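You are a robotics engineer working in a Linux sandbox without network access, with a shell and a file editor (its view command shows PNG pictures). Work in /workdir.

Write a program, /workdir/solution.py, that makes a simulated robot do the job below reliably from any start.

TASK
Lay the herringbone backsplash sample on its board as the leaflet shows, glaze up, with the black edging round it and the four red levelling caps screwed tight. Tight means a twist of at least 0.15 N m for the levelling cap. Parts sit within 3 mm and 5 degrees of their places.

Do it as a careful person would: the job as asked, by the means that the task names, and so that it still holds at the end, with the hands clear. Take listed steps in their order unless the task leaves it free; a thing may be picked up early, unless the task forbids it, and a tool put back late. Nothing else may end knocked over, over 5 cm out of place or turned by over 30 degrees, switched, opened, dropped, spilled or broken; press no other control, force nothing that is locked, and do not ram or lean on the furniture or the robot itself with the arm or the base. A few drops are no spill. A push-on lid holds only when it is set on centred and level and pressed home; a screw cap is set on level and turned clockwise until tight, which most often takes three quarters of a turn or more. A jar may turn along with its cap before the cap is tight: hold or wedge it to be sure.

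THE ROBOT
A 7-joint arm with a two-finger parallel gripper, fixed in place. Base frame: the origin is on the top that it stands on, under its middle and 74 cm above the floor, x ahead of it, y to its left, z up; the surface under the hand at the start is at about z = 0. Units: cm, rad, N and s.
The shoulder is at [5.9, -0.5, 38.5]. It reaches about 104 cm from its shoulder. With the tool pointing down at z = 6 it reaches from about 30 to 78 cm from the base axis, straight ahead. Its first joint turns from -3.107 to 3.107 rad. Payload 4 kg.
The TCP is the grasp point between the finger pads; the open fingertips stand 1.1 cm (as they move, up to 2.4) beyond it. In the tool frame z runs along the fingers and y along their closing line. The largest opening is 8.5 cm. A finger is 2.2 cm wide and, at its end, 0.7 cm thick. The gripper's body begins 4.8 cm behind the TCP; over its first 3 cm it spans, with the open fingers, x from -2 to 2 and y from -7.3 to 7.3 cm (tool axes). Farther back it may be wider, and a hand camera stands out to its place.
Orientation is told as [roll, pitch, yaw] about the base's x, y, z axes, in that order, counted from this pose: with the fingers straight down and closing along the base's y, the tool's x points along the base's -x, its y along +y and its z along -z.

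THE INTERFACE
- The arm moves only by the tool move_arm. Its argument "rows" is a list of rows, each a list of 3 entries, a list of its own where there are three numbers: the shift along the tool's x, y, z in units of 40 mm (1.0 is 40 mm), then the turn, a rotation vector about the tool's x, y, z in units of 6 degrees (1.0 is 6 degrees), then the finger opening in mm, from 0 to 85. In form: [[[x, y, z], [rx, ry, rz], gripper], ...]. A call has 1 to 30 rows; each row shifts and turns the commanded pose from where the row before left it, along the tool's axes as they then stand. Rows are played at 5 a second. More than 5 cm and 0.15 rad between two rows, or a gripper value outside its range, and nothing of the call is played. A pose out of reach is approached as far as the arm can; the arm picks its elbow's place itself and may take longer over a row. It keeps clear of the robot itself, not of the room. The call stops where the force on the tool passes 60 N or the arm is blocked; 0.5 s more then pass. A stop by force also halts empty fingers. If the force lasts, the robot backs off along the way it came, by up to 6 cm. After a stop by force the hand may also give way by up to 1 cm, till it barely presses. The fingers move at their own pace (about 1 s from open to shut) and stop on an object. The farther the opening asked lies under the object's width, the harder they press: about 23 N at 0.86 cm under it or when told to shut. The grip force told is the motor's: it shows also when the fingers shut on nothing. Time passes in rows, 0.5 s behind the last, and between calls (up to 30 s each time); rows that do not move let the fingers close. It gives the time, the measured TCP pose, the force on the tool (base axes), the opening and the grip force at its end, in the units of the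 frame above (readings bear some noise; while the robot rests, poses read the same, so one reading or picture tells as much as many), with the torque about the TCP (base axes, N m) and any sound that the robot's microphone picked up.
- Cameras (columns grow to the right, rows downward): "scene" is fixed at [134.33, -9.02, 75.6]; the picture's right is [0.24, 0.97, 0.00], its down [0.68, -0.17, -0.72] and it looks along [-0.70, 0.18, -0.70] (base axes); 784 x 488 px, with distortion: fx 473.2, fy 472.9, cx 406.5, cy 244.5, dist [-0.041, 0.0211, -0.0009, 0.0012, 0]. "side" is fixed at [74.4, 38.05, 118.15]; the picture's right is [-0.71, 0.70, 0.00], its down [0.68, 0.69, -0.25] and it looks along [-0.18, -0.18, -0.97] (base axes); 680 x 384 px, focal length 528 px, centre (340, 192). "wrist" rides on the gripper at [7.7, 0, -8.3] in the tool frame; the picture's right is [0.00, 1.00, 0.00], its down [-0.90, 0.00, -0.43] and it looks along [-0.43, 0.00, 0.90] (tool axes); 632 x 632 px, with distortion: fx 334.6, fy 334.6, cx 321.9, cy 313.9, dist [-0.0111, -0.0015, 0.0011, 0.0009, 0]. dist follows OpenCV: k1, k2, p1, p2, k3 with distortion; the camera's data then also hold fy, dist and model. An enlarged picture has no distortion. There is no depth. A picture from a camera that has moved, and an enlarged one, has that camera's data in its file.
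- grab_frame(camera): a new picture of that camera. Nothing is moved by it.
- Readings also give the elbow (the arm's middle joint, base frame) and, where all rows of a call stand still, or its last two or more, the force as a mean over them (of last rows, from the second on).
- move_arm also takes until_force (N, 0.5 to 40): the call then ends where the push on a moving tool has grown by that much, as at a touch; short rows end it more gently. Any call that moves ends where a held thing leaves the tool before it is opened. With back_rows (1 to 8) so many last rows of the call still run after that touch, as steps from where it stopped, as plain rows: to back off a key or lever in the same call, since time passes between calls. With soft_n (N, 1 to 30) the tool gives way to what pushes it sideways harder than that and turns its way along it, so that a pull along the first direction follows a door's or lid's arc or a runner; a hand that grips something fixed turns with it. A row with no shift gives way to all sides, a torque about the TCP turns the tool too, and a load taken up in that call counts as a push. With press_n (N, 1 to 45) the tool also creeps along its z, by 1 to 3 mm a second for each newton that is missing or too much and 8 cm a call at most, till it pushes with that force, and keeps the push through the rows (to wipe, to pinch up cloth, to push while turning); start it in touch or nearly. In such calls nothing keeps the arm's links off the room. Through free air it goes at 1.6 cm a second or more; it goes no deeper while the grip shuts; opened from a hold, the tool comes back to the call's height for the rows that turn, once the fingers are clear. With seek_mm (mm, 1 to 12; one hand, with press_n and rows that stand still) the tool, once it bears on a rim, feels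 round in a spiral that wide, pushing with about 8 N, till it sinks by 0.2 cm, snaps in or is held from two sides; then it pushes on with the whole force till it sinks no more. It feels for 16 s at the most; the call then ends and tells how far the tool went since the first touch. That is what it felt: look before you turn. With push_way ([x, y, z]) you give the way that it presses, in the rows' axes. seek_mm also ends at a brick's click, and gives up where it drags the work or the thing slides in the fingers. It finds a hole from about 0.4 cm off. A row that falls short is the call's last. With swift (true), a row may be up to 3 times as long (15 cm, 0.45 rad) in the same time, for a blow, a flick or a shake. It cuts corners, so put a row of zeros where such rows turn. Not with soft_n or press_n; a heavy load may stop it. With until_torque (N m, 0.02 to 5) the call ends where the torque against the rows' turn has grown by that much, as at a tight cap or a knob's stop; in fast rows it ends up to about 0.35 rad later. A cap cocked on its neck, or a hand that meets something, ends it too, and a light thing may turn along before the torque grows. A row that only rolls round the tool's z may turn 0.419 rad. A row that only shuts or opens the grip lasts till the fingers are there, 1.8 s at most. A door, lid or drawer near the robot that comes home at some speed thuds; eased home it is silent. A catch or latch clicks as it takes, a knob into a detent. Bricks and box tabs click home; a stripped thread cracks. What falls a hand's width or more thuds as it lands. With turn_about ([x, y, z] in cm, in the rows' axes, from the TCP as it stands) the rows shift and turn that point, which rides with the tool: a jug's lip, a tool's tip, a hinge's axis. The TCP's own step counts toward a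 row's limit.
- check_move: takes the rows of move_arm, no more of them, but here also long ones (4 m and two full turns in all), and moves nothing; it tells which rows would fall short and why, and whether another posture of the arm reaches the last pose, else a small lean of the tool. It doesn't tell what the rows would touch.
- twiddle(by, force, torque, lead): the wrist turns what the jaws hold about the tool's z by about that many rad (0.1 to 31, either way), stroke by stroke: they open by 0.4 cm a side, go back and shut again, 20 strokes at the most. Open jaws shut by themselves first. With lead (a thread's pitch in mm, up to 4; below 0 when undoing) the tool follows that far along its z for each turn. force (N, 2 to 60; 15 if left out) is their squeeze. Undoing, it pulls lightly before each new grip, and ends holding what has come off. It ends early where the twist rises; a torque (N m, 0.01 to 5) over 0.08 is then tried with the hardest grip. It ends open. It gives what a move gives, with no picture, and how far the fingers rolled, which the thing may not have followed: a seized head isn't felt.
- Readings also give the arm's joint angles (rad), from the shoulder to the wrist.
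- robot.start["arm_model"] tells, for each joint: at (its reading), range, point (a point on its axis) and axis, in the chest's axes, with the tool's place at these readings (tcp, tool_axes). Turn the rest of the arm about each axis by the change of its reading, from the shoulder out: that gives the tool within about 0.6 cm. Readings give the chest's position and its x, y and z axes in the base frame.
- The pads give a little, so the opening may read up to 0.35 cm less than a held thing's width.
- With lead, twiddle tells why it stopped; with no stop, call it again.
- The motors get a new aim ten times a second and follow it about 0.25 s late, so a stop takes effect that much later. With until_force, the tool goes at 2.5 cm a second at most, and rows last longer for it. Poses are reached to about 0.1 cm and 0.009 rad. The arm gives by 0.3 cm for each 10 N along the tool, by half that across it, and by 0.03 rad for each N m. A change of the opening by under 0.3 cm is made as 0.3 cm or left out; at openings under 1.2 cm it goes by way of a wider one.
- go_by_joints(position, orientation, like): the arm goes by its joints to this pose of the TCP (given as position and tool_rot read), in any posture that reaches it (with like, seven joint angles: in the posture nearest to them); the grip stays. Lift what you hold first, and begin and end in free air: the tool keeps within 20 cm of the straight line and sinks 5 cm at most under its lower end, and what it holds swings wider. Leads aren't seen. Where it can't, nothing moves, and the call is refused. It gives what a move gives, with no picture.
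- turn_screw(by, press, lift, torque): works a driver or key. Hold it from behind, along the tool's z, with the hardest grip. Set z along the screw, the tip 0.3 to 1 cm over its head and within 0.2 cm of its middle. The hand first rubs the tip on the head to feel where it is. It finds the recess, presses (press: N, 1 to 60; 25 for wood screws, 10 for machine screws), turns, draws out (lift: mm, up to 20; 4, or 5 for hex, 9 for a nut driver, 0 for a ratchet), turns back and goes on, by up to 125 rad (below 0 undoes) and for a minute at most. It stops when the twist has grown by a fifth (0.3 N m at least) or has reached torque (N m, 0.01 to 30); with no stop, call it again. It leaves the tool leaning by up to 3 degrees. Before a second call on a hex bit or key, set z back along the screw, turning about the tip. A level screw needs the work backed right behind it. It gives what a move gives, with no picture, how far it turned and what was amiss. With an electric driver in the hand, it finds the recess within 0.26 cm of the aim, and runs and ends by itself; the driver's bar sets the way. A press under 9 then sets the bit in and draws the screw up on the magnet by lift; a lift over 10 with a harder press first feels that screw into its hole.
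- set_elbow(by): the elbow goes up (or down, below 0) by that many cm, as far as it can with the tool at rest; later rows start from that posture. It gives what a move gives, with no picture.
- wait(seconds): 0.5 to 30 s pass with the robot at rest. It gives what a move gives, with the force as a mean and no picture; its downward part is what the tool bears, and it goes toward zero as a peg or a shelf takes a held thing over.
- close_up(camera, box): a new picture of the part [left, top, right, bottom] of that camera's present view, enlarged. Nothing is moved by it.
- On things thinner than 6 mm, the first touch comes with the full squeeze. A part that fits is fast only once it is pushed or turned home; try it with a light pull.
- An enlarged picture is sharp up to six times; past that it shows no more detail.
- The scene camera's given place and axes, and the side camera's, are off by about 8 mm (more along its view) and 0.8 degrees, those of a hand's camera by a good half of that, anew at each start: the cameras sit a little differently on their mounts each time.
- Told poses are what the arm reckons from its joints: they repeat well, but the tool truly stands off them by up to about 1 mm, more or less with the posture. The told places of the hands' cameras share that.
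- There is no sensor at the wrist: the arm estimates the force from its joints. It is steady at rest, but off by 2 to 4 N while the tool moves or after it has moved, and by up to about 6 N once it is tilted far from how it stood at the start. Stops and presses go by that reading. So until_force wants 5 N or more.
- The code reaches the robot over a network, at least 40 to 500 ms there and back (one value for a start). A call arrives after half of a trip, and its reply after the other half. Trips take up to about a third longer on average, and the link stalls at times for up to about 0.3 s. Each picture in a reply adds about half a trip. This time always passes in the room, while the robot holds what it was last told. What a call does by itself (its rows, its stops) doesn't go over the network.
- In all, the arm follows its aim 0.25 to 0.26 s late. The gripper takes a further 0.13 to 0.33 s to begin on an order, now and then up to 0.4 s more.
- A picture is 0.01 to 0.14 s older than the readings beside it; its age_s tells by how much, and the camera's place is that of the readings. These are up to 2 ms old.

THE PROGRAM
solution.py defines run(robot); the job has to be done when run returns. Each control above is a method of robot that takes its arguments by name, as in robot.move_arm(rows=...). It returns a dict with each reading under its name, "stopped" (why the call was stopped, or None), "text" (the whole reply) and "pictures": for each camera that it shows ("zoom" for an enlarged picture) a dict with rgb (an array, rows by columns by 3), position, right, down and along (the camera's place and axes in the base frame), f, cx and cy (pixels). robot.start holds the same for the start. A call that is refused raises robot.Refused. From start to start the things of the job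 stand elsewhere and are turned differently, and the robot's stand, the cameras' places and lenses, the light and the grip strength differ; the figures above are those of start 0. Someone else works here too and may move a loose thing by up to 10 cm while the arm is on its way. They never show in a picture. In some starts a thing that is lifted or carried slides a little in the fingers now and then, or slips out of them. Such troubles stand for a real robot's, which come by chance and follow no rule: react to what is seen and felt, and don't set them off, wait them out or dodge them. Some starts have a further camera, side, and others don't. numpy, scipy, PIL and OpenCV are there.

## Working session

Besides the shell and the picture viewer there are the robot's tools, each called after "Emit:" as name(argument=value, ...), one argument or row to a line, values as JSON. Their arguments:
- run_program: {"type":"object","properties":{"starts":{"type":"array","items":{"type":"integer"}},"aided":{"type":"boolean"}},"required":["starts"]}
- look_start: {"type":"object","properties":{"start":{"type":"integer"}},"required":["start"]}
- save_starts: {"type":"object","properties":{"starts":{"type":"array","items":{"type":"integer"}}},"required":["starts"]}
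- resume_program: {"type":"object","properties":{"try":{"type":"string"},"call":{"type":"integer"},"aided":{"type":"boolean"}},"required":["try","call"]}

Start 0 reads:
time: 0.0
position: [49.11, -22.52, 32.1]
tool_rot: [0.0, 0.0, 0.0]
contact_force: [0.0, 0.0, 0.0]
moment: [0.0, 0.0, 0.0]
gripper_width: 8.51
gripper_force: 0.1
joint angles: [-0.168, 0.513, 0.497, 1.506, -0.257, 1.187, -2.435]
elbow: [26.47, -4.09, 75.0]
chest position: [-0.02, 0.0, 38.48]
chest axes: [[1.0, 0.0, 0.0], [0.0, 1.0, 0.0], [0.0, 0.0, 1.0]]
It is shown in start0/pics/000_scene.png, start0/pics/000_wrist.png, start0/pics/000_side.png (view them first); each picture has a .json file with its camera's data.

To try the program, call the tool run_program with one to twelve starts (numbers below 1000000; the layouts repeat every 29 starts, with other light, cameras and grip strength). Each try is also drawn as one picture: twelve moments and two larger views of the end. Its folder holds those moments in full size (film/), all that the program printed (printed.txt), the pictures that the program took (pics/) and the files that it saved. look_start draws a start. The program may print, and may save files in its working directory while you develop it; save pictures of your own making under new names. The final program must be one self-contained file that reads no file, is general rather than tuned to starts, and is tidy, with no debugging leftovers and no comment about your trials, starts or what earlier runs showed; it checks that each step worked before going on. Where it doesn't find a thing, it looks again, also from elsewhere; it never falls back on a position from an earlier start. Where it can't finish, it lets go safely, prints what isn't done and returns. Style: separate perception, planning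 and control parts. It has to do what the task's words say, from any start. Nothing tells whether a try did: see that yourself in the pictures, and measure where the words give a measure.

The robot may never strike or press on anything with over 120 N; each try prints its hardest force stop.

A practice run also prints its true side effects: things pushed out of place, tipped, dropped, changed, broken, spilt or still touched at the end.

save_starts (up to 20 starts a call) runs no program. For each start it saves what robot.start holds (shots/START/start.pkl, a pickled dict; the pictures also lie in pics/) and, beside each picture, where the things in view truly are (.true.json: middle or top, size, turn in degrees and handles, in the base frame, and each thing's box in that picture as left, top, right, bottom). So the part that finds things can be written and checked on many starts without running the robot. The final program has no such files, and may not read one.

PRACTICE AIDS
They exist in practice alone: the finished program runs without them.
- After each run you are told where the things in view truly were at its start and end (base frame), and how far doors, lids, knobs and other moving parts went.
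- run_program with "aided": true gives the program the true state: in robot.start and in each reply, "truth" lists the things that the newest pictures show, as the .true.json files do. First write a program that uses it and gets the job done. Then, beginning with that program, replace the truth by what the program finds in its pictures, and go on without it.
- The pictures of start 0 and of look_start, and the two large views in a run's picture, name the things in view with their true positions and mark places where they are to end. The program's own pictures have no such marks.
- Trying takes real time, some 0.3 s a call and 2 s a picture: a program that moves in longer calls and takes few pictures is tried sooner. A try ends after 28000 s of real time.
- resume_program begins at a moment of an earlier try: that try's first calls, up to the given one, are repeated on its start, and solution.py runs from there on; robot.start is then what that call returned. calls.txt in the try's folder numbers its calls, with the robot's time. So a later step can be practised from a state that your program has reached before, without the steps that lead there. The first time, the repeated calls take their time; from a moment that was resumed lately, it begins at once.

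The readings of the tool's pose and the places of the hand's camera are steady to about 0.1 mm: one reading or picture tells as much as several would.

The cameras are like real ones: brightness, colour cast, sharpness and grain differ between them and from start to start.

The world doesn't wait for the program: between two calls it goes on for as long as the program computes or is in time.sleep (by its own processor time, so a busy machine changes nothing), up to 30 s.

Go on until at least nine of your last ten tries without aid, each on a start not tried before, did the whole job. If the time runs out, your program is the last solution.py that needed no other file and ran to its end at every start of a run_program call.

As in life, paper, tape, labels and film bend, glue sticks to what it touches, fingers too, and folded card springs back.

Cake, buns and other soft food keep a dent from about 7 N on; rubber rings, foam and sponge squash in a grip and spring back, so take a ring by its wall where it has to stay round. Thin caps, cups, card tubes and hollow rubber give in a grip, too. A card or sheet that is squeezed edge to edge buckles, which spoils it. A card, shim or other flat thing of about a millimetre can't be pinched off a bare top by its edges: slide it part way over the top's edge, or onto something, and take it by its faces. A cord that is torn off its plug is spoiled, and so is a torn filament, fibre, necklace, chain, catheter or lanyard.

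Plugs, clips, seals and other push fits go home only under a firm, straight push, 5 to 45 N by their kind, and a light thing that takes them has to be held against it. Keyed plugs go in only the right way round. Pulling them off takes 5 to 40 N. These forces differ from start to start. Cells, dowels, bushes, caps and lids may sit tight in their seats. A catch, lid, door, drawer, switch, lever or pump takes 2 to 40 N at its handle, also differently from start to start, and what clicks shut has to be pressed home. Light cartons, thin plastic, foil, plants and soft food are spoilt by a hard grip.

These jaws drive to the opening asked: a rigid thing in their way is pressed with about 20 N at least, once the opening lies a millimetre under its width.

```bash
cd /workdir; ls -laR . | head -50; for f in start0/pics/*.json; do echo $f; cat $f; echo; done; nproc; free -g; python3 -c "import cv2, numpy, scipy; print(cv2.__version__, numpy.__version__, scipy.__version__)"
```

```text
.:
total 16
drwxr-xr-x  4 agent agent 4096 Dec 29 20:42 .
drwxr-xr-x 22 root  root  4096 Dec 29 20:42 ..
drwxr-xr-x  2 agent agent 4096 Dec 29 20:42 pics
drwxr-xr-x  3 agent agent 4096 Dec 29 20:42 start0

./pics:
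total 8
drwxr-xr-x 2 agent agent 4096 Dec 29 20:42 .
drwxr-xr-x 4 agent agent 4096 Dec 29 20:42 ..

./start0:
total 12
drwxr-xr-x 3 agent agent 4096 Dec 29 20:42 .
drwxr-xr-x 4 agent agent 4096 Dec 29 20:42 ..
drwxr-xr-x 2 agent agent 4096 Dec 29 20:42 pics

./start0/pics:
total 1632
drwxr-xr-x 2 agent agent   4096 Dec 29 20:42 .
drwxr-xr-x 3 agent agent   4096 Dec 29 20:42 ..
-rw-r--r-- 1 agent agent    272 Jan  1  1970 000_scene.json
-rw-r--r-- 1 agent agent 676600 Jan  1  1970 000_scene.png
-rw-r--r-- 1 agent agent    193 Jan  1  1970 000_side.json
-rw-r--r-- 1 agent agent 398043 Jan  1  1970 000_side.png
-rw-r--r-- 1 agent agent    269 Jan  1  1970 000_wrist.json
-rw-r--r-- 1 agent agent 568129 Jan  1  1970 000_wrist.png
start0/pics/000_scene.json
{"position": [134.33, -9.02, 75.6], "right": [0.2443, 0.9697, 0.0], "down": [0.6761, -0.1703, -0.7168], "along": [-0.6951, 0.1751, -0.6972], "f": 473.2, "cx": 406.5, "cy": 244.5, "fy": 472.9, "dist": [-0.041, 0.0211, -0.0009, 0.0012, 0], "model": "radial", "age_s": 0.102}
start0/pics/000_side.json
{"position": [74.4, 38.05, 118.15], "right": [-0.7099, 0.7043, 0.0], "down": [0.6813, 0.6867, -0.2536], "along": [-0.1786, -0.18, -0.9673], "f": 527.5, "cx": 340.0, "cy": 192.0, "age_s": 0.071}
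start0/pics/000_wrist.json
{"position": [41.46, -22.44, 40.48], "right": [-0.0004, 1.0, 0.0008], "down": [0.9021, 0.0, 0.4316], "along": [0.4316, 0.0008, -0.9021], "f": 334.6, "cx": 321.9, "cy": 313.9, "fy": 334.6, "dist": [-0.0111, -0.0015, 0.0011, 0.0009, 0], "model": "radial", "age_s": 0.049}
2
               total        used        free      shared  buff/cache   available
Mem:               3           0           3           0           0           3
Swap:              0           0           0
4.12.0 2.3.5 1.16.1
```

View /workdir/start0/pics/000_scene.png

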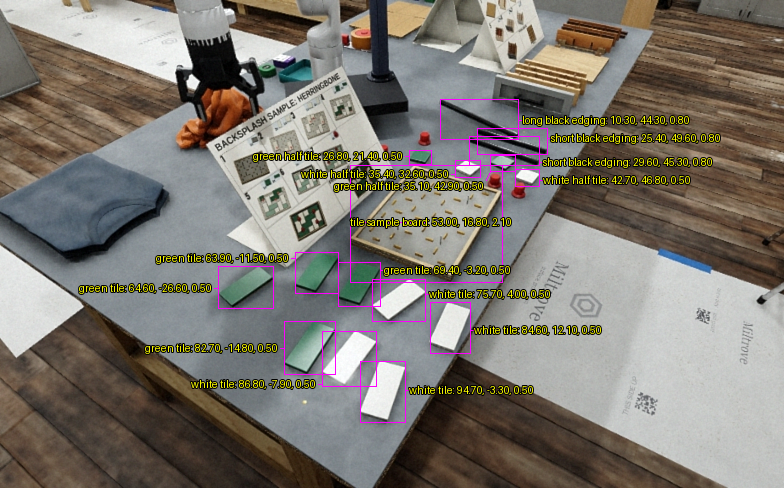

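View /workdir/start0/pics/000_wrist.png

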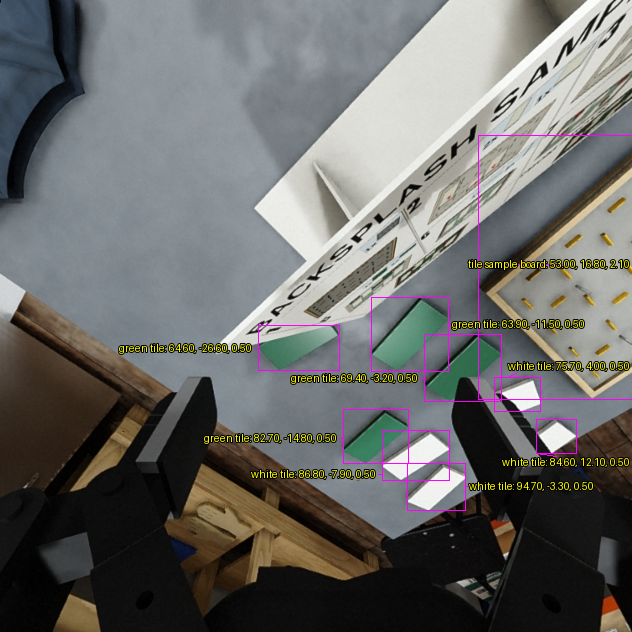

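View /workdir/start0/pics/000_side.png

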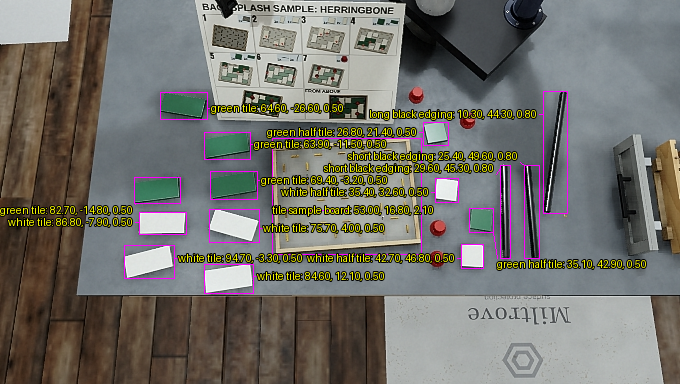

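Emit:
save_starts(
  starts=[0,1,2,3,4,5,6,7,8,9,10,11,12,13,14,15,16,17,18,19],
)

```text
shots/0: start.pkl, pics/000_scene.true.json, pics/000_wrist.true.json, pics/000_side.true.json
shots/1: start.pkl, pics/000_scene.true.json, pics/000_wrist.true.json, pics/000_side.true.json
shots/2: start.pkl, pics/000_scene.true.json, pics/000_wrist.true.json, pics/000_side.true.json
shots/3: start.pkl, pics/000_scene.true.json, pics/000_wrist.true.json, pics/000_side.true.json
shots/4: start.pkl, pics/000_scene.true.json, pics/000_wrist.true.json, pics/000_side.true.json
shots/5: start.pkl, pics/000_scene.true.json, pics/000_wrist.true.json, pics/000_side.true.json
shots/6: start.pkl, pics/000_scene.true.json, pics/000_wrist.true.json, pics/000_side.true.json
shots/7: start.pkl, pics/000_scene.true.json, pics/000_wrist.true.json, pics/000_side.true.json
shots/8: start.pkl, pics/000_scene.true.json, pics/000_wrist.true.json, pics/000_side.true.json
shots/9: start.pkl, pics/000_scene.true.json, pics/000_wrist.true.json, pics/000_side.true.json
shots/10: start.pkl, pics/000_scene.true.json, pics/000_wrist.true.json, pics/000_side.true.json
shots/11: start.pkl, pics/000_scene.true.json, pics/000_wrist.true.json, pics/000_side.true.json
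shots/12: start.pkl, pics/000_scene.true.json, pics/000_wrist.true.json, pics/000_side.true.json
shots/13: start.pkl, pics/000_scene.true.json, pics/000_wrist.true.json, pics/000_side.true.json
shots/14: start.pkl, pics/000_scene.true.json, pics/000_wrist.true.json, pics/000_side.true.json
shots/15: start.pkl, pics/000_scene.true.json, pics/000_wrist.true.json, pics/000_side.true.json
shots/16: start.pkl, pics/000_scene.true.json, pics/000_wrist.true.json, pics/000_side.true.json
shots/17: start.pkl, pics/000_scene.true.json, pics/000_wrist.true.json, pics/000_side.true.json
shots/18: start.pkl, pics/000_scene.true.json, pics/000_wrist.true.json, pics/000_side.true.json
shots/19: start.pkl, pics/000_scene.true.json, pics/000_wrist.true.json, pics/000_side.true.json
```

Emit:
save_starts(
  starts=[20,21,22,23,24,25,26,27,28],
)

```text
shots/20: start.pkl, pics/000_scene.true.json, pics/000_wrist.true.json, pics/000_side.true.json
shots/21: start.pkl, pics/000_scene.true.json, pics/000_wrist.true.json, pics/000_side.true.json
shots/22: start.pkl, pics/000_scene.true.json, pics/000_wrist.true.json, pics/000_side.true.json
shots/23: start.pkl, pics/000_scene.true.json, pics/000_wrist.true.json, pics/000_side.true.json
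shots/24: start.pkl, pics/000_scene.true.json, pics/000_wrist.true.json, pics/000_side.true.json
shots/25: start.pkl, pics/000_scene.true.json, pics/000_wrist.true.json, pics/000_side.true.json
shots/26: start.pkl, pics/000_scene.true.json, pics/000_wrist.true.json, pics/000_side.true.json
shots/27: start.pkl, pics/000_scene.true.json, pics/000_wrist.true.json, pics/000_side.true.json
shots/28: start.pkl, pics/000_scene.true.json, pics/000_wrist.true.json, pics/000_side.true.json
```

```bash
cd /workdir; ls -R shots/0; cat shots/0/pics/000_side.true.json; echo; python3 -c "
import pickle
s=pickle.load(open('shots/0/start.pkl','rb'))
for k,v in s.items():
    if k=='pictures':
        for c,p in v.items(): print(c,{a:(b.shape if hasattr(b,'shape') else b) for a,b in p.items()})
    else: print(k,repr(v))
"
```

```text
shots/0:
pics
start.pkl

shots/0/pics:
000_scene.json
000_scene.png
000_scene.true.json
000_side.json
000_side.png
000_side.true.json
000_wrist.json
000_wrist.png
000_wrist.true.json
{"time_s": 0.0, "things": [{"name": "tile sample board", "centre": [53.0, 16.8, 2.1], "size": [32.2, 24.9, 4.2], "yaw": 139.0, "tilt": 0, "foot_top_z": [0.0, 4.2], "box": [272, 138, 421, 254]}, {"name": "white half tile", "centre": [42.7, 46.8, 0.5], "size": [4.9, 4.9, 1.0], "yaw": -48.0, "tilt": 0, "foot_top_z": [0.0, 1.0], "box": [461, 244, 483, 268]}, {"name": "white tile", "centre": [84.6, 12.1, 0.5], "size": [10.3, 4.9, 1.0], "yaw": -37.0, "tilt": 0, "foot_top_z": [0.0, 1.0], "box": [204, 264, 253, 293]}, {"name": "white tile", "centre": [94.7, -3.3, 0.5], "size": [10.3, 4.9, 1.0], "yaw": -30.0, "tilt": 0, "foot_top_z": [0.0, 1.0], "box": [124, 245, 174, 278]}, {"name": "white tile", "centre": [75.7, 4.0, 0.5], "size": [10.3, 4.9, 1.0], "yaw": 119.0, "tilt": 0, "foot_top_z":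 [0.0, 1.0], "box": [209, 209, 259, 242]}, {"name": "white tile", "centre": [86.8, -7.9, 0.5], "size": [10.3, 4.9, 1.0], "yaw": 136.0, "tilt": 0, "foot_top_z": [0.0, 1.0], "box": [139, 212, 186, 234]}, {"name": "white half tile", "centre": [35.4, 32.6, 0.5], "size": [4.9, 4.9, 1.0], "yaw": -53.0, "tilt": 0, "foot_top_z": [0.0, 1.0], "box": [435, 178, 458, 202]}, {"name": "green tile", "centre": [69.4, -3.2, 0.5], "size": [10.3, 4.9, 1.0], "yaw": 145.0, "tilt": 0, "foot_top_z": [0.0, 1.0], "box": [210, 171, 257, 199]}, {"name": "green half tile", "centre": [35.1, 42.9, 0.5], "size": [4.9, 4.9, 1.0], "yaw": -54.0, "tilt": 0, "foot_top_z": [0.0, 1.0], "box": [469, 208, 493, 232]}, {"name": "green tile", "centre": [82.7, -14.8, 0.5], "size": [10.3, 4.9, 1.0], "yaw": 143.0, "tilt": 0, "foot_top_z": [0.0, 1.0], "box": [134, 177, 180, 203]}, {"name": "green tile", "centre": [63.9, -11.5, 0.5], "size": [10.3, 4.9, 1.0], "yaw": 145.0, "tilt": 0, "foot_top_z": [0.0, 1.0], "box": [204, 132, 250, 159]}, {"name": "green half tile", "centre": [26.8, 21.4, 0.5], "size": [4.9, 4.9, 1.0], "yaw": 145.0, "tilt": 0, "foot_top_z": [0.0, 1.0], "box": [423, 122, 448, 145]}, {"name": "green tile", "centre": [64.6, -26.6, 0.5], "size": [10.3, 4.9, 1.0], "yaw": 125.0, "tilt": 0, "foot_top_z": [0.0, 1.0], "box": [160, 92, 207, 119]}, {"name": "short black edging", "centre": [29.6, 45.3, 0.8], "size": [1.4, 21.5, 1.5], "yaw": 132.0, "tilt": 0, "foot_top_z": [0.0, 1.5], "box": [500, 165, 510, 258]}, {"name": "short black edging", "centre": [25.4, 49.6, 0.8], "size": [1.4, 21.5, 1.5], "yaw": 135.0, "tilt": 0, "foot_top_z": [0.0, 1.5], "box": [524, 165, 539, 258]}, {"name": "long black edging", "centre": [10.3, 44.3, 0.8], "size": [1.4, 30.3, 1.5], "yaw": -58.0, "tilt": 0, "foot_top_z": [0.0, 1.5], "box":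 [543, 91, 567, 213]}]}
stopped None
text 'time: 0.0\nposition: [49.11, -22.52, 32.1]\ntool_rot: [0.0, 0.0, 0.0]\ncontact_force: [0.0, 0.0, 0.0]\nmoment: [0.0, 0.0, 0.0]\ngripper_width: 8.51\ngripper_force: 0.1\njoint angles: [-0.168, 0.513, 0.497, 1.506, -0.257, 1.187, -2.435]\nelbow: [26.47, -4.09, 75.0]\nchest position: [-0.02, 0.0, 38.48]\nchest axes: [[1.0, 0.0, 0.0], [0.0, 1.0, 0.0], [0.0, 0.0, 1.0]]'
time 0.0
position [49.11, -22.52, 32.1]
tool_rot [0.0, 0.0, 0.0]
contact_force [0.0, 0.0, 0.0]
moment [0.0, 0.0, 0.0]
gripper_width 8.51
gripper_force 0.1
joint angles [-0.168, 0.513, 0.497, 1.506, -0.257, 1.187, -2.435]
elbow [26.47, -4.09, 75.0]
chest position [-0.02, 0.0, 38.48]
chest axes [[1.0, 0.0, 0.0], [0.0, 1.0, 0.0], [0.0, 0.0, 1.0]]
scene {'position': (3,), 'right': (3,), 'down': (3,), 'along': (3,), 'f': 473.2, 'cx': 406.5, 'cy': 244.5, 'fy': 472.9, 'dist': (5,), 'model': 'radial', 'age_s': 0.102, 'rgb': (488, 784, 3)}
wrist {'position': (3,), 'right': (3,), 'down': (3,), 'along': (3,), 'f': 334.6, 'cx': 321.9, 'cy': 313.9, 'fy': 334.6, 'dist': (5,), 'model': 'radial', 'age_s': 0.049, 'rgb': (632, 632, 3)}
side {'position': (3,), 'right': (3,), 'down': (3,), 'along': (3,), 'f': 527.5, 'cx': 340.0, 'cy': 192.0, 'age_s': 0.071, 'rgb': (384, 680, 3)}
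arm_model {'at': [-0.16808, 0.51382, 0.49724, 1.5057, -0.25604, 1.18647, -2.43421], 'range': [[-3.05433, 3.05433], [-2.19911, 2.19911], [-3.05433, 3.05433], [0.03491, 2.53073], [-3.05433, 3.05433], [-2.04204, 2.04204], [-3.05433, 3.05433]], 'point': [[6.0, 0.0, -12.83], [5.91, -0.53, 0.0], [16.0, -2.89, 18.32], [26.55, -4.11, 36.5], [41.6, -16.16, 28.54], [49.08, -22.53, 24.58], [49.1, -22.51, 7.83]], 'axis': [[0.0, 0.0, 1.0], [0.1673, 0.9859, 0.0], [-0.4846, 0.0822, -0.8708], [0.5566, 0.797, -0.2345], [-0.7049, 0.6024, 0.3744], [0.6498, 0.7601, 0.0004], [-0.0007, 0.0, 1.0]], 'slides': [False, False, False, False, False, False, False], 'tcp': [49.11, -22.51, -6.37], 'tool_axes': [[-1.0, -0.0001, -0.0007], [-0.0001, 1.0, 0.0], [0.0007, 0.0, -1.0]]}
```

```bash
cd /workdir; mkdir -p dev; python3 -c "
import cv2,numpy as np,glob,os
ims=[]
for s in range(29):
    im=cv2.imread(f'shots/{s}/pics/000_scene.png')
    print(s,im.shape,os.path.exists(f'shots/{s}/pics/000_side.png'), cv2.imread(f'shots/{s}/pics/000_wrist.png').shape)
    im=cv2.resize(im,(784,488))
    cv2.putText(im,str(s),(10,40),0,1.3,(0,0,255),3)
    ims.append(im)
ims+= [np.zeros_like(ims[0])]*1
for k in range(5):
    g=ims[k*6:k*6+6]
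    cv2.imwrite(f'dev/scenes{k}.png',np.vstack([np.hstack(g[i*2:i*2+2]) for i in range(3)]))
"
```

```text
0 (488, 784, 3) True (632, 632, 3)
1 (488, 784, 3) True (632, 632, 3)
2 (488, 784, 3) True (632, 632, 3)
3 (488, 784, 3) True (632, 632, 3)
4 (488, 784, 3) True (632, 632, 3)
5 (488, 784, 3) True (632, 632, 3)
6 (488, 784, 3) True (632, 632, 3)
7 (488, 784, 3) True (632, 632, 3)
8 (488, 784, 3) True (632, 632, 3)
9 (488, 784, 3) True (632, 632, 3)
10 (488, 784, 3) True (632, 632, 3)
11 (488, 784, 3) True (632, 632, 3)
12 (488, 784, 3) True (632, 632, 3)
13 (488, 784, 3) True (632, 632, 3)
14 (488, 784, 3) True (632, 632, 3)
15 (488, 784, 3) True (632, 632, 3)
16 (488, 784, 3) True (632, 632, 3)
17 (488, 784, 3) True (632, 632, 3)
18 (488, 784, 3) True (632, 632, 3)
19 (488, 784, 3) True (632, 632, 3)
20 (488, 784, 3) True (632, 632, 3)
21 (488, 784, 3) True (632, 632, 3)
22 (488, 784, 3) True (632, 632, 3)
23 (488, 784, 3) True (632, 632, 3)
24 (488, 784, 3) True (632, 632, 3)
25 (488, 784, 3) True (632, 632, 3)
26 (488, 784, 3) True (632, 632, 3)
27 (488, 784, 3) True (632, 632, 3)
28 (488, 784, 3) True (632, 632, 3)
```

View /workdir/dev/scenes0.png

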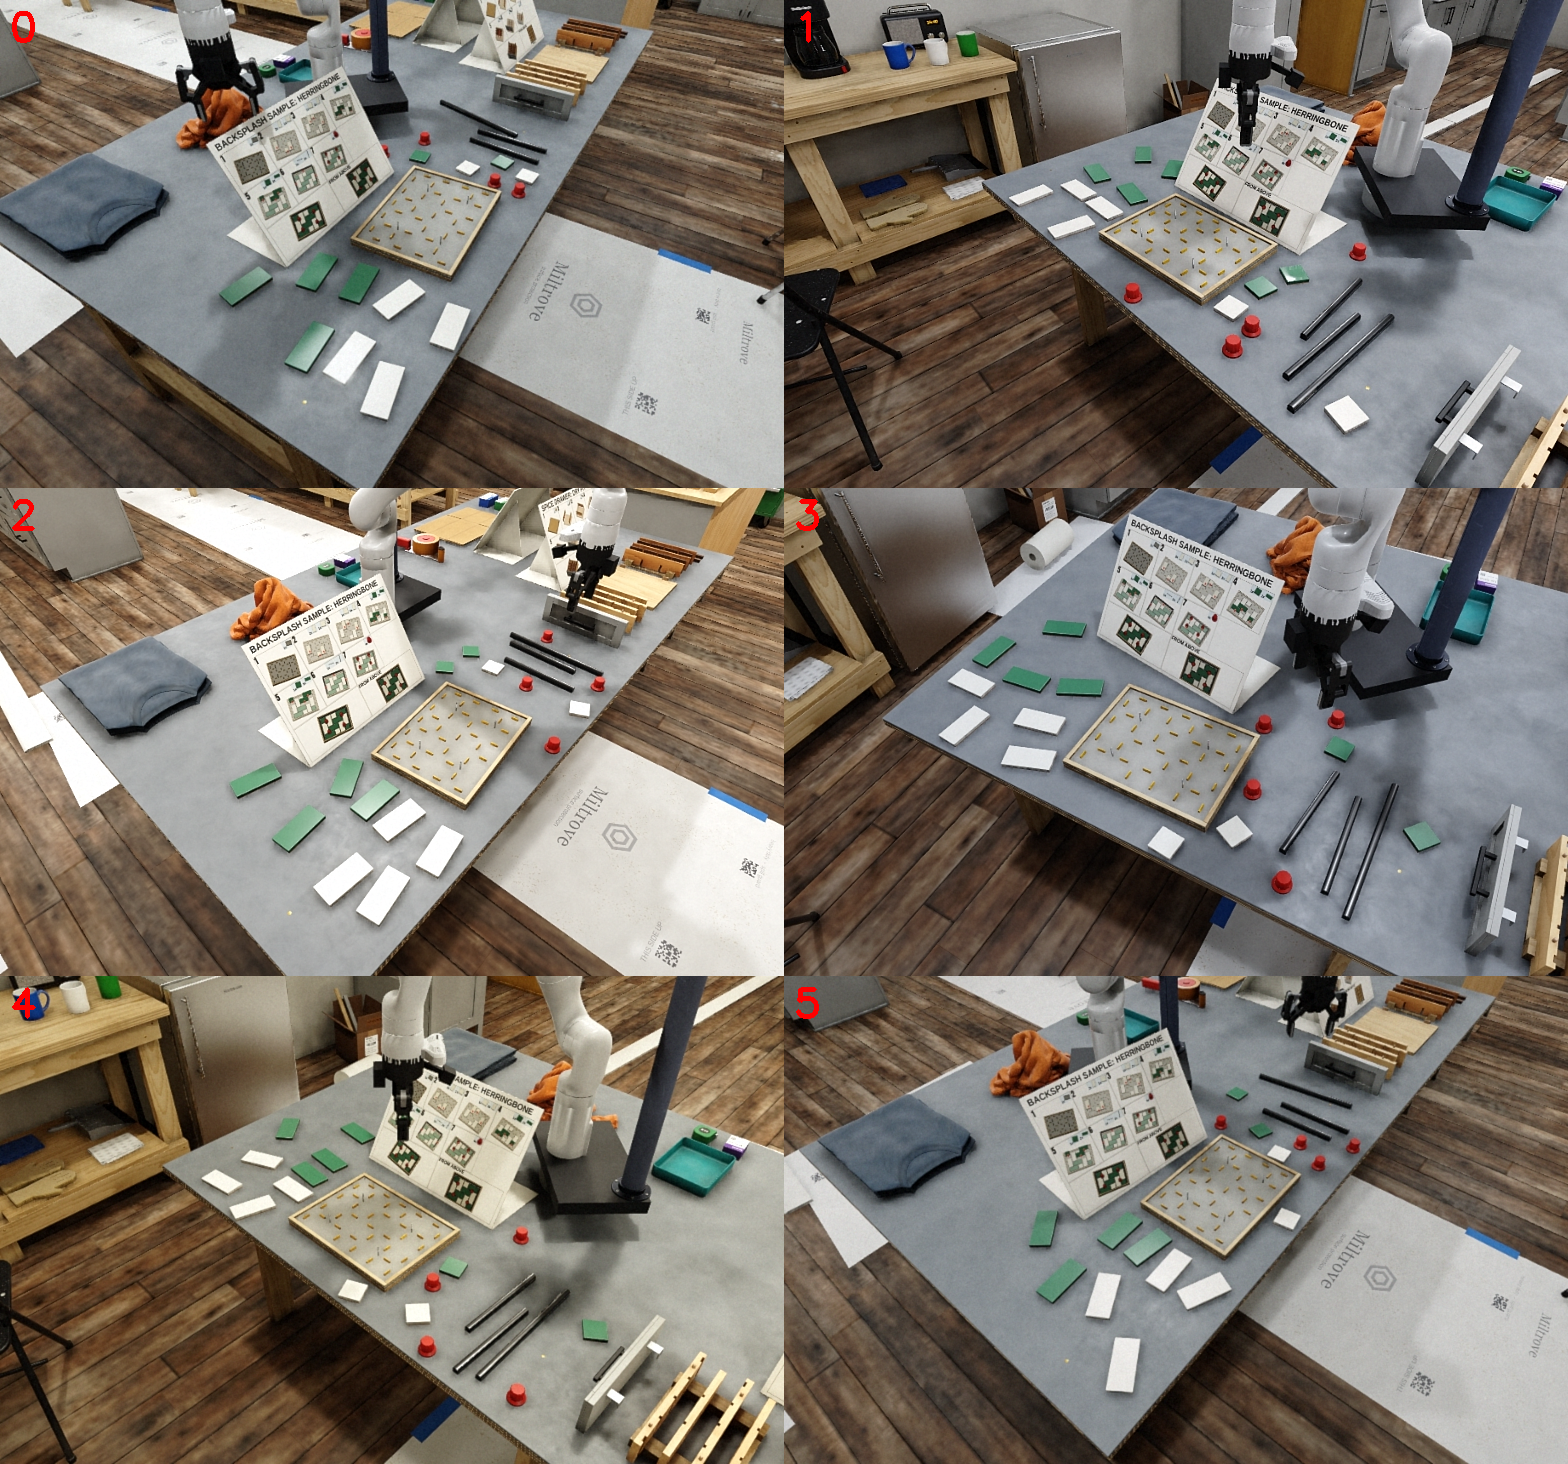

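```bash
cd /workdir; cat > dev/truth.py <<'E'
import json,pickle,numpy as np
def things(s):
    out=[]
    for c in ('side','scene','wrist'):
        for t in json.load(open(f'/workdir/shots/{s}/pics/000_{c}.true.json'))['things']:
            if not any(o['name']==t['name'] and np.allclose(o['centre'],t['centre']) for o in out): out.append(t)
    return out
def start(s): return pickle.load(open(f'/workdir/shots/{s}/start.pkl','rb'))
if __name__=='__main__':
    from collections import Counter
    for s in range(29):
        T=things(s); st=start(s)
        b=[t for t in T if 'board' in t['name']][0]
        far=max(np.hypot(*t['centre'][:2]) for t in T); near=min(np.hypot(*t['centre'][:2]) for t in T)
        print(s,b['centre'],b['size'],b['yaw'],'n',len(T),'far %.0f near %.0f'%(far,near),st['position'],st['tool_rot'],st['pictures']['scene']['position'].round(0),st['pictures']['side']['position'].round(0))
    print(Counter((t['name'],tuple(t['size']),t['tilt']) for s in range(29) for t in things(s)))
E
python3 dev/truth.py
cat > solution.py <<'E'
import numpy as np, cv2
def run(robot):
    r=robot.close_up(camera='scene',box=[380,80,580,260])
    print(r['text'])
    for k,v in r['pictures'].items(): print(k,{a:(b.shape if a=='rgb' else b) for a,b in v.items()})
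    r=robot.close_up(camera='scene',box=[300,180,510,310])
    r=robot.close_up(camera='side',box=[190,0,420,130])
E
```

```text
0 [53.0, 16.8, 2.1] [32.2, 24.9, 4.2] 139.0 n 16 far 95 near 34 [49.11, -22.52, 32.1] [0.0, 0.0, 0.0] [134.  -9.  76.] [ 74.  38. 118.]
1 [55.8, 21.4, 2.1] [32.2, 24.9, 4.2] 139.0 n 16 far 98 near 45 [44.88, 23.85, 29.11] [0.002, 0.0, -0.002] [ 51. 112.  66.] [ 67.  37. 117.]
2 [50.0, -20.5, 2.1] [32.2, 24.9, 4.2] 96.0 n 16 far 88 near 31 [57.14, 17.65, 23.83] [0.0, 0.0, 0.0] [ 93. -85.  78.] [ 63. -30. 117.]
3 [53.8, 18.4, 2.1] [32.2, 24.9, 4.2] 135.0 n 16 far 93 near 34 [33.05, 34.54, 30.25] [0.0, 0.0, 0.0] [69. 89. 91.] [ 88.  26. 115.]
4 [53.8, 18.4, 2.1] [32.2, 24.9, 4.2] 135.0 n 16 far 93 near 48 [47.17, 26.97, 34.87] [0.0, 0.0, 0.0] [ 49. 132.  99.] [ 84.  29. 117.]
5 [46.7, 25.5, 2.1] [32.2, 24.9, 4.2] 135.0 n 16 far 88 near 37 [21.29, 49.07, 27.77] [0.002, 0.0, 0.0] [125.   9.  83.] [ 82.  43. 114.]
6 [46.8, 24.6, 2.1] [32.2, 24.9, 4.2] 141.0 n 16 far 86 near 37 [40.22, 19.01, 29.87] [0.0, 0.0, 0.002] [45. 95. 91.] [ 78.  38. 113.]
7 [53.8, 18.4, 2.1] [32.2, 24.9, 4.2] 135.0 n 16 far 97 near 34 [54.29, 1.63, 24.22] [0.0, 0.0, 0.0] [130. -16.  83.] [ 75.  37. 121.]
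8 [45.8, -11.6, 2.1] [32.2, 24.9, 4.2] 45.0 n 16 far 93 near 26 [31.88, -28.46, 30.09] [0.002, 0.0, 0.0] [137.  -0.  67.] [ 63. -39. 117.]
9 [52.9, 16.4, 2.1] [32.2, 24.9, 4.2] 133.0 n 16 far 90 near 44 [47.59, 20.94, 32.45] [0.0, 0.0, 0.0] [43. 79. 98.] [ 80.  31. 115.]
10 [56.7, 19.9, 2.1] [32.2, 24.9, 4.2] 135.0 n 16 far 98 near 36 [53.82, 7.66, 27.33] [-0.002, 0.0, 0.0] [123.   9.  95.] [ 57.  65. 111.]
11 [53.2, 16.4, 2.1] [32.2, 24.9, 4.2] 136.0 n 16 far 98 near 38 [54.92, -25.04, 26.73] [0.0, 0.0, 0.0] [ 26. 138.  92.] [ 92.  38. 116.]
12 [50.0, 6.0, 2.1] [32.2, 24.9, 4.2] 91.0 n 16 far 76 near 43 [52.93, -12.48, 31.81] [0.003, -0.002, 0.0] [90. 85. 69.] [ 56. -14. 124.]
13 [50.0, 3.6, 2.1] [32.2, 24.9, 4.2] 86.0 n 16 far 76 near 42 [49.01, -23.48, 34.89] [-0.002, 0.0, 0.002] [104. 106. 106.] [ 81. -15. 119.]
14 [52.3, 17.8, 2.1] [32.2, 24.9, 4.2] 132.0 n 16 far 97 near 40 [51.02, -18.93, 34.32] [-0.002, -0.002, 0.0] [145.   2.  69.] [ 36.  21. 121.]
15 [53.8, 18.4, 2.1] [32.2, 24.9, 4.2] 135.0 n 16 far 98 near 40 [49.81, -21.79, 34.88] [0.0, -0.002, 0.0] [ 42. 104. 127.] [ 69.  48. 117.]
16 [52.5, 17.7, 2.1] [32.2, 24.9, 4.2] -46.0 n 16 far 95 near 39 [28.34, 46.43, 31.22] [0.001, 0.0, 0.0] [132. -13.  72.] [ 62.  52. 114.]
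17 [54.9, 17.4, 2.1] [32.2, 24.9, 4.2] 135.0 n 16 far 92 near 32 [46.18, 16.73, 27.26] [0.0, 0.0, 0.002] [34. 94. 99.] [ 64.  42. 127.]
18 [54.5, 17.0, 2.1] [32.2, 24.9, 4.2] 137.0 n 16 far 93 near 44 [54.29, -1.88, 25.85] [0.001, 0.0, -0.002] [131.  10.  79.] [ 78.  44. 111.]
19 [45.3, 24.6, 2.1] [32.2, 24.9, 4.2] 136.0 n 16 far 88 near 40 [19.48, 38.16, 25.74] [0.0, 0.0, 0.0] [149.  -4. 107.] [ 70.  43. 117.]
20 [59.5, 15.8, 2.1] [32.2, 24.9, 4.2] -137.0 n 16 far 102 near 40 [25.6, 34.1, 31.09] [0.0, 0.0, 0.0] [ 61.  71. 101.] [ 93.  17. 113.]
21 [48.3, 24.5, 2.1] [32.2, 24.9, 4.2] 134.0 n 16 far 91 near 34 [47.92, 25.65, 33.37] [0.002, 0.0, -0.001] [38. 99. 92.] [ 59.  47. 120.]
22 [57.6, 20.2, 2.1] [32.2, 24.9, 4.2] 132.0 n 16 far 99 near 37 [53.61, 8.87, 27.43] [0.0, 0.0, 0.0] [ 33. 101.  78.] [ 92.  32. 113.]
23 [49.5, 28.1, 2.1] [32.2, 24.9, 4.2] 122.0 n 16 far 86 near 40 [31.14, 40.64, 27.49] [0.0, 0.0, 0.0] [ 46. 147.  83.] [ 69.  26. 118.]
24 [47.9, 28.9, 2.1] [32.2, 24.9, 4.2] 44.0 n 16 far 85 near 42 [21.75, 46.48, 30.2] [-0.002, 0.0, 0.002] [162.  10.  88.] [ 66.  59. 111.]
25 [58.1, 20.5, 2.1] [32.2, 24.9, 4.2] 139.0 n 16 far 97 near 48 [28.92, 45.89, 30.6] [0.0, 0.0, 0.0] [118.  19.  99.] [ 64.  59. 114.]
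26 [50.1, 2.8, 2.1] [32.2, 24.9, 4.2] 89.0 n 16 far 79 near 36 [31.95, -29.49, 33.65] [0.0, 0.0, 0.0] [ 93. -69.  72.] [ 85.  13. 116.]
27 [48.6, 6.3, 2.1] [32.2, 24.9, 4.2] 92.0 n 16 far 76 near 44 [46.58, 33.84, 33.97] [0.0, 0.0, 0.0] [ 92. -71.  66.] [105.   6. 142.]
28 [55.9, 22.4, 2.1] [32.2, 24.9, 4.2] 132.0 n 16 far 95 near 39 [46.67, 27.87, 34.91] [0.0, -0.002, 0.0] [131.  25.  80.] [ 63.  53. 112.]
Counter({('white tile', (10.3, 4.9, 1.0), 0): 116, ('green tile', (10.3, 4.9, 1.0), 0): 116, ('white half tile', (4.9, 4.9, 1.0), 0): 58, ('green half tile', (4.9, 4.9, 1.0), 0): 58, ('short black edging', (1.4, 21.5, 1.5), 0): 58, ('tile sample board', (32.2, 24.9, 4.2), 0): 29, ('long black edging', (1.4, 30.3, 1.5), 0): 29})
```

Emit:
run_program(
  starts=[0],
)

```text
start 0: the program ran to its end; ended at 1 s after 3 calls; force stops 0; side effects: none; picture: runs/003_start0/film.png
truly, at the start (base frame, cm): tile sample board middle [53.0, 16.8, 2.1], turned 139.0 degrees; white half tile middle [42.7, 46.8, 0.5], turned -48.0 degrees; white tile middle [84.6, 12.1, 0.5], turned -37.0 degrees; white tile middle [94.7, -3.3, 0.5], turned -30.0 degrees; white tile middle [75.7, 4.0, 0.5], turned 119.0 degrees; white tile middle [86.8, -7.9, 0.5], turned 136.0 degrees; white half tile middle [35.4, 32.6, 0.5], turned -53.0 degrees; green tile middle [69.4, -3.2, 0.5], turned 145.0 degrees; green half tile middle [35.1, 42.9, 0.5], turned -54.0 degrees; green tile middle [82.7, -14.8, 0.5], turned 143.0 degrees; green tile middle [63.9, -11.5, 0.5], turned 145.0 degrees; green half tile middle [26.8, 21.4, 0.5], turned 145.0 degrees; green tile middle [64.6, -26.6, 0.5], turned 125.0 degrees; short black edging middle [29.6, 45.3, 0.8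], turned 132.0 degrees; short black edging middle [25.4, 49.6, 0.8], turned 135.0 degrees; long black edging middle [10.3, 44.3, 0.8], turned -58.0 degrees
truly, at the end (base frame, cm): tile sample board middle [53.0, 16.8, 2.1], turned 139.0 degrees; white half tile middle [42.7, 46.8, 0.5], turned -48.0 degrees; white tile middle [84.6, 12.1, 0.5], turned -37.0 degrees; white tile middle [94.7, -3.3, 0.5], turned -30.0 degrees; white tile middle [75.7, 4.0, 0.5], turned 119.0 degrees; white tile middle [86.8, -7.9, 0.5], turned 136.0 degrees; white half tile middle [35.4, 32.6, 0.5], turned -53.0 degrees; green tile middle [69.4, -3.2, 0.5], turned 145.0 degrees; green half tile middle [35.1, 42.9, 0.5], turned -54.0 degrees; green tile middle [82.7, -14.8, 0.5], turned 143.0 degrees; green tile middle [63.9, -11.5, 0.5], turned 145.0 degrees; green half tile middle [26.8, 21.4, 0.5], turned 145.0 degrees; green tile middle [64.6, -26.6, 0.5], turned 125.0 degrees; short black edging middle [29.6, 45.3, 0.8], turned 132.0 degrees; short black edging middle [25.4, 49.6, 0.8], turned 135.0 degrees; long black edging middle [10.3, 44.3, 0.8], turned -58.0 degrees
2.69 times; it has an f, cx and cy of its own
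zoom {'position': array([134.33,  -9.02,  75.6 ]), 'right': array([0.2443, 0.9697, 0.    ]), 'down': array([ 0.6761, -0.1703, -0.7168]), 'along': array([-0.6951,  0.1751, -0.6972]), 'f': 1274.2, 'cx': 192.5, 'cy': 446.2, 'age_s': 0.092, 'rgb': (488, 784, 3)}
```

View /workdir/dev/scenes2.png

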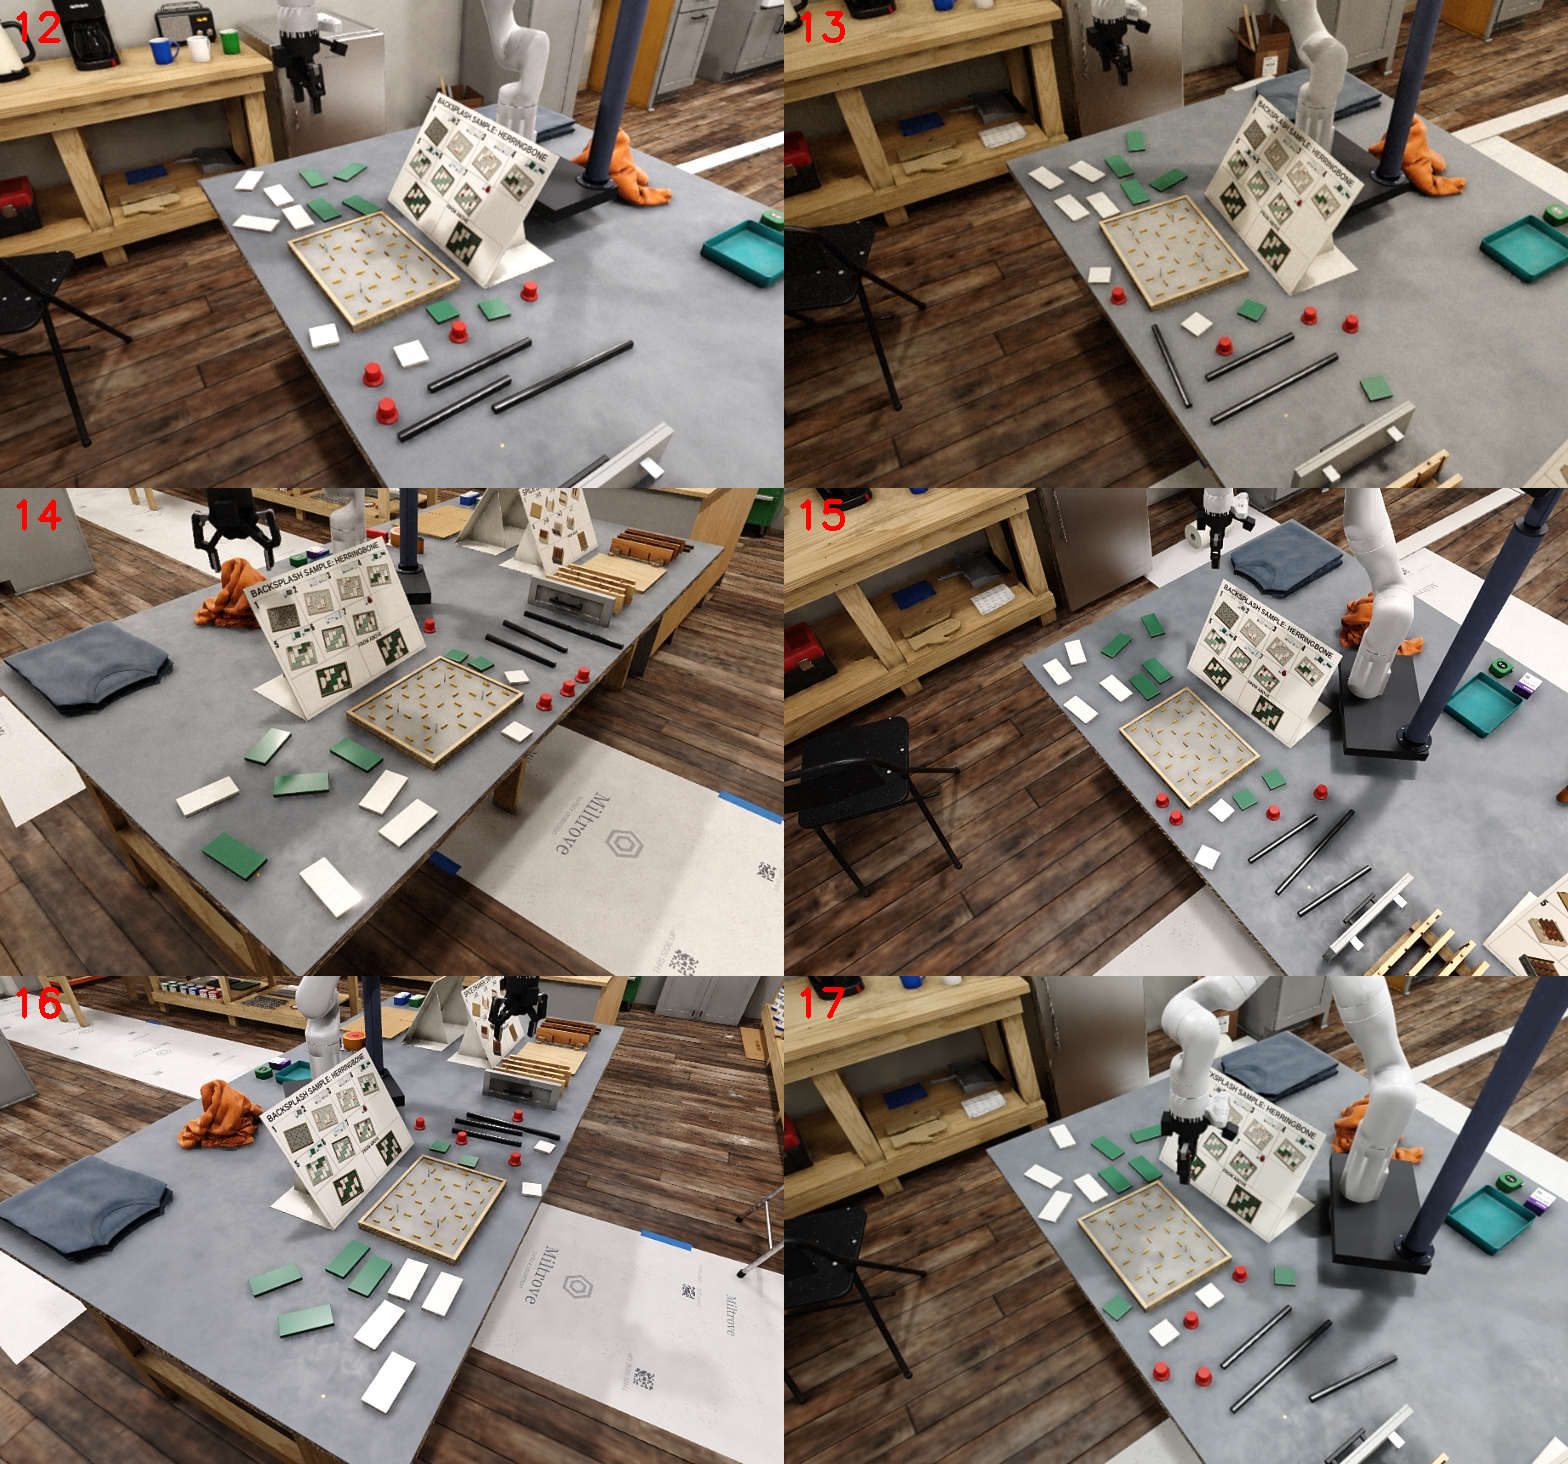

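```bash
cd /workdir; ls -R runs/003_start0; cat runs/003_start0/calls.txt; cat runs/003_start0/printed.txt | head -30; for s in 1 2 3 4 5 6 7 8; do python3 - <<E
import pickle,numpy as np
s=pickle.load(open('shots/$s/start.pkl','rb'))
print($s, s['chest position'], s['chest axes'], s['joint angles'], s['arm_model']['point'][:2], s['pictures']['wrist']['position']-np.array(s['position']), s['pictures']['wrist']['along'], s['pictures']['wrist']['f'])
E
done
```

```text
runs/003_start0:
calls.txt
film
film.png
pics
printed.txt
solution.py

runs/003_start0/film:
00_0s.png
01_0s.png
02_0s.png
03_0s.png
04_0s.png
05_0s.png
06_1s.png
07_1s.png
08_1s.png
09_1s.png
10_1s.png
11_1s.png

runs/003_start0/pics:
000_scene.json
000_scene.png
000_side.json
000_side.png
000_wrist.json
000_wrist.png
001_zoom.json
001_zoom.png
002_zoom.json
002_zoom.png
003_zoom.json
003_zoom.png
1 0.2 s close_up
2 0.6 s close_up
3 1.1 s close_up
2.69 times; it has an f, cx and cy of its own
zoom {'position': array([134.33,  -9.02,  75.6 ]), 'right': array([0.2443, 0.9697, 0.    ]), 'down': array([ 0.6761, -0.1703, -0.7168]), 'along': array([-0.6951,  0.1751, -0.6972]), 'f': 1274.2, 'cx': 192.5, 'cy': 446.2, 'age_s': 0.092, 'rgb': (488, 784, 3)}
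1 [-0.02, 0.02, 38.48] [[1.0, 0.0, 0.0], [0.0, 1.0, 0.0], [0.0, 0.0, 1.0]] [0.251, 0.503, -0.442, 1.641, 0.239, 1.052, 2.375] [[6.0, 0.0, -12.83], [6.13, -0.52, 0.0]] [-7.64 -0.1   8.41] [ 0.4321  0.0013 -0.9018] 334.6
2 [0.01, -0.0, 38.48] [[1.0, 0.0, 0.0], [0.0, 1.0, 0.0], [0.0, 0.0, 1.0]] [-0.009, 0.792, -0.63, 1.389, 0.485, 1.117, 2.45] [[6.0, 0.0, -12.83], [6.0, -0.54, 0.0]] [-7.74 -0.08  8.44] [ 4.308e-01 -4.000e-04 -9.024e-01] 334.6
3 [-0.01, 0.01, 38.48] [[1.0, 0.0, 0.0], [0.0, 1.0, 0.0], [0.0, 0.0, 1.0]] [0.812, 0.415, -0.129, 1.688, 0.059, 1.04, 2.182] [[6.0, 0.0, -12.83], [6.39, -0.37, 0.0]] [-7.63  0.01  8.36] [ 4.305e-01 -7.000e-04 -9.027e-01] 334.6
4 [-0.01, -0.0, 38.48] [[1.0, 0.0, 0.0], [0.0, 1.0, 0.0], [0.0, 0.0, 1.0]] [0.347, 0.511, -0.374, 1.405, 0.188, 1.26, 2.407] [[6.0, 0.0, -12.83], [6.18, -0.51, 0.0]] [-7.71  0.11  8.38] [ 0.4325 -0.0014 -0.9017] 334.6
5 [-0.01, 0.0, 38.48] [[1.0, 0.0, 0.0], [0.0, 1.0, 0.0], [0.0, 0.0, 1.0]] [1.162, 0.604, -0.171, 1.457, 0.108, 1.089, 1.787] [[6.0, 0.0, -12.83], [6.49, -0.21, 0.0]] [-7.76  0.09  8.42] [ 4.294e-01  9.000e-04 -9.031e-01] 334.6
6 [-0.0, -0.01, 38.48] [[1.0, 0.0, 0.0], [0.0, 1.0, 0.0], [0.0, 0.0, 1.0]] [0.094, 0.374, -0.546, 1.834, 0.227, 0.997, 2.407] [[6.0, 0.0, -12.83], [6.05, -0.54, 0.0]] [-7.64 -0.1   8.41] [ 4.307e-01  5.000e-04 -9.025e-01] 334.6
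7 [0.0, 0.01, 38.48] [[1.0, 0.0, 0.0], [0.0, 1.0, 0.0], [0.0, 0.0, 1.0]] [-0.538, 0.817, -1.007, 1.602, 0.742, 1.147, 2.492] [[6.0, 0.0, -12.83], [5.73, -0.46, 0.0]] [-7.63 -0.09  8.4 ] [ 4.302e-01 -2.000e-04 -9.027e-01] 334.6
8 [-0.01, 0.0, 38.48] [[1.0, -0.0002, 0.0], [0.0002, 1.0, 0.0], [0.0, 0.0, 1.0]] [-0.78, 0.3, 0.073, 1.868, -0.026, 0.977, -2.278] [[6.0, 0.0, -12.83], [5.62, -0.38, 0.0]] [-7.66 -0.11  8.36] [ 0.4309  0.0026 -0.9024] 334.6
```

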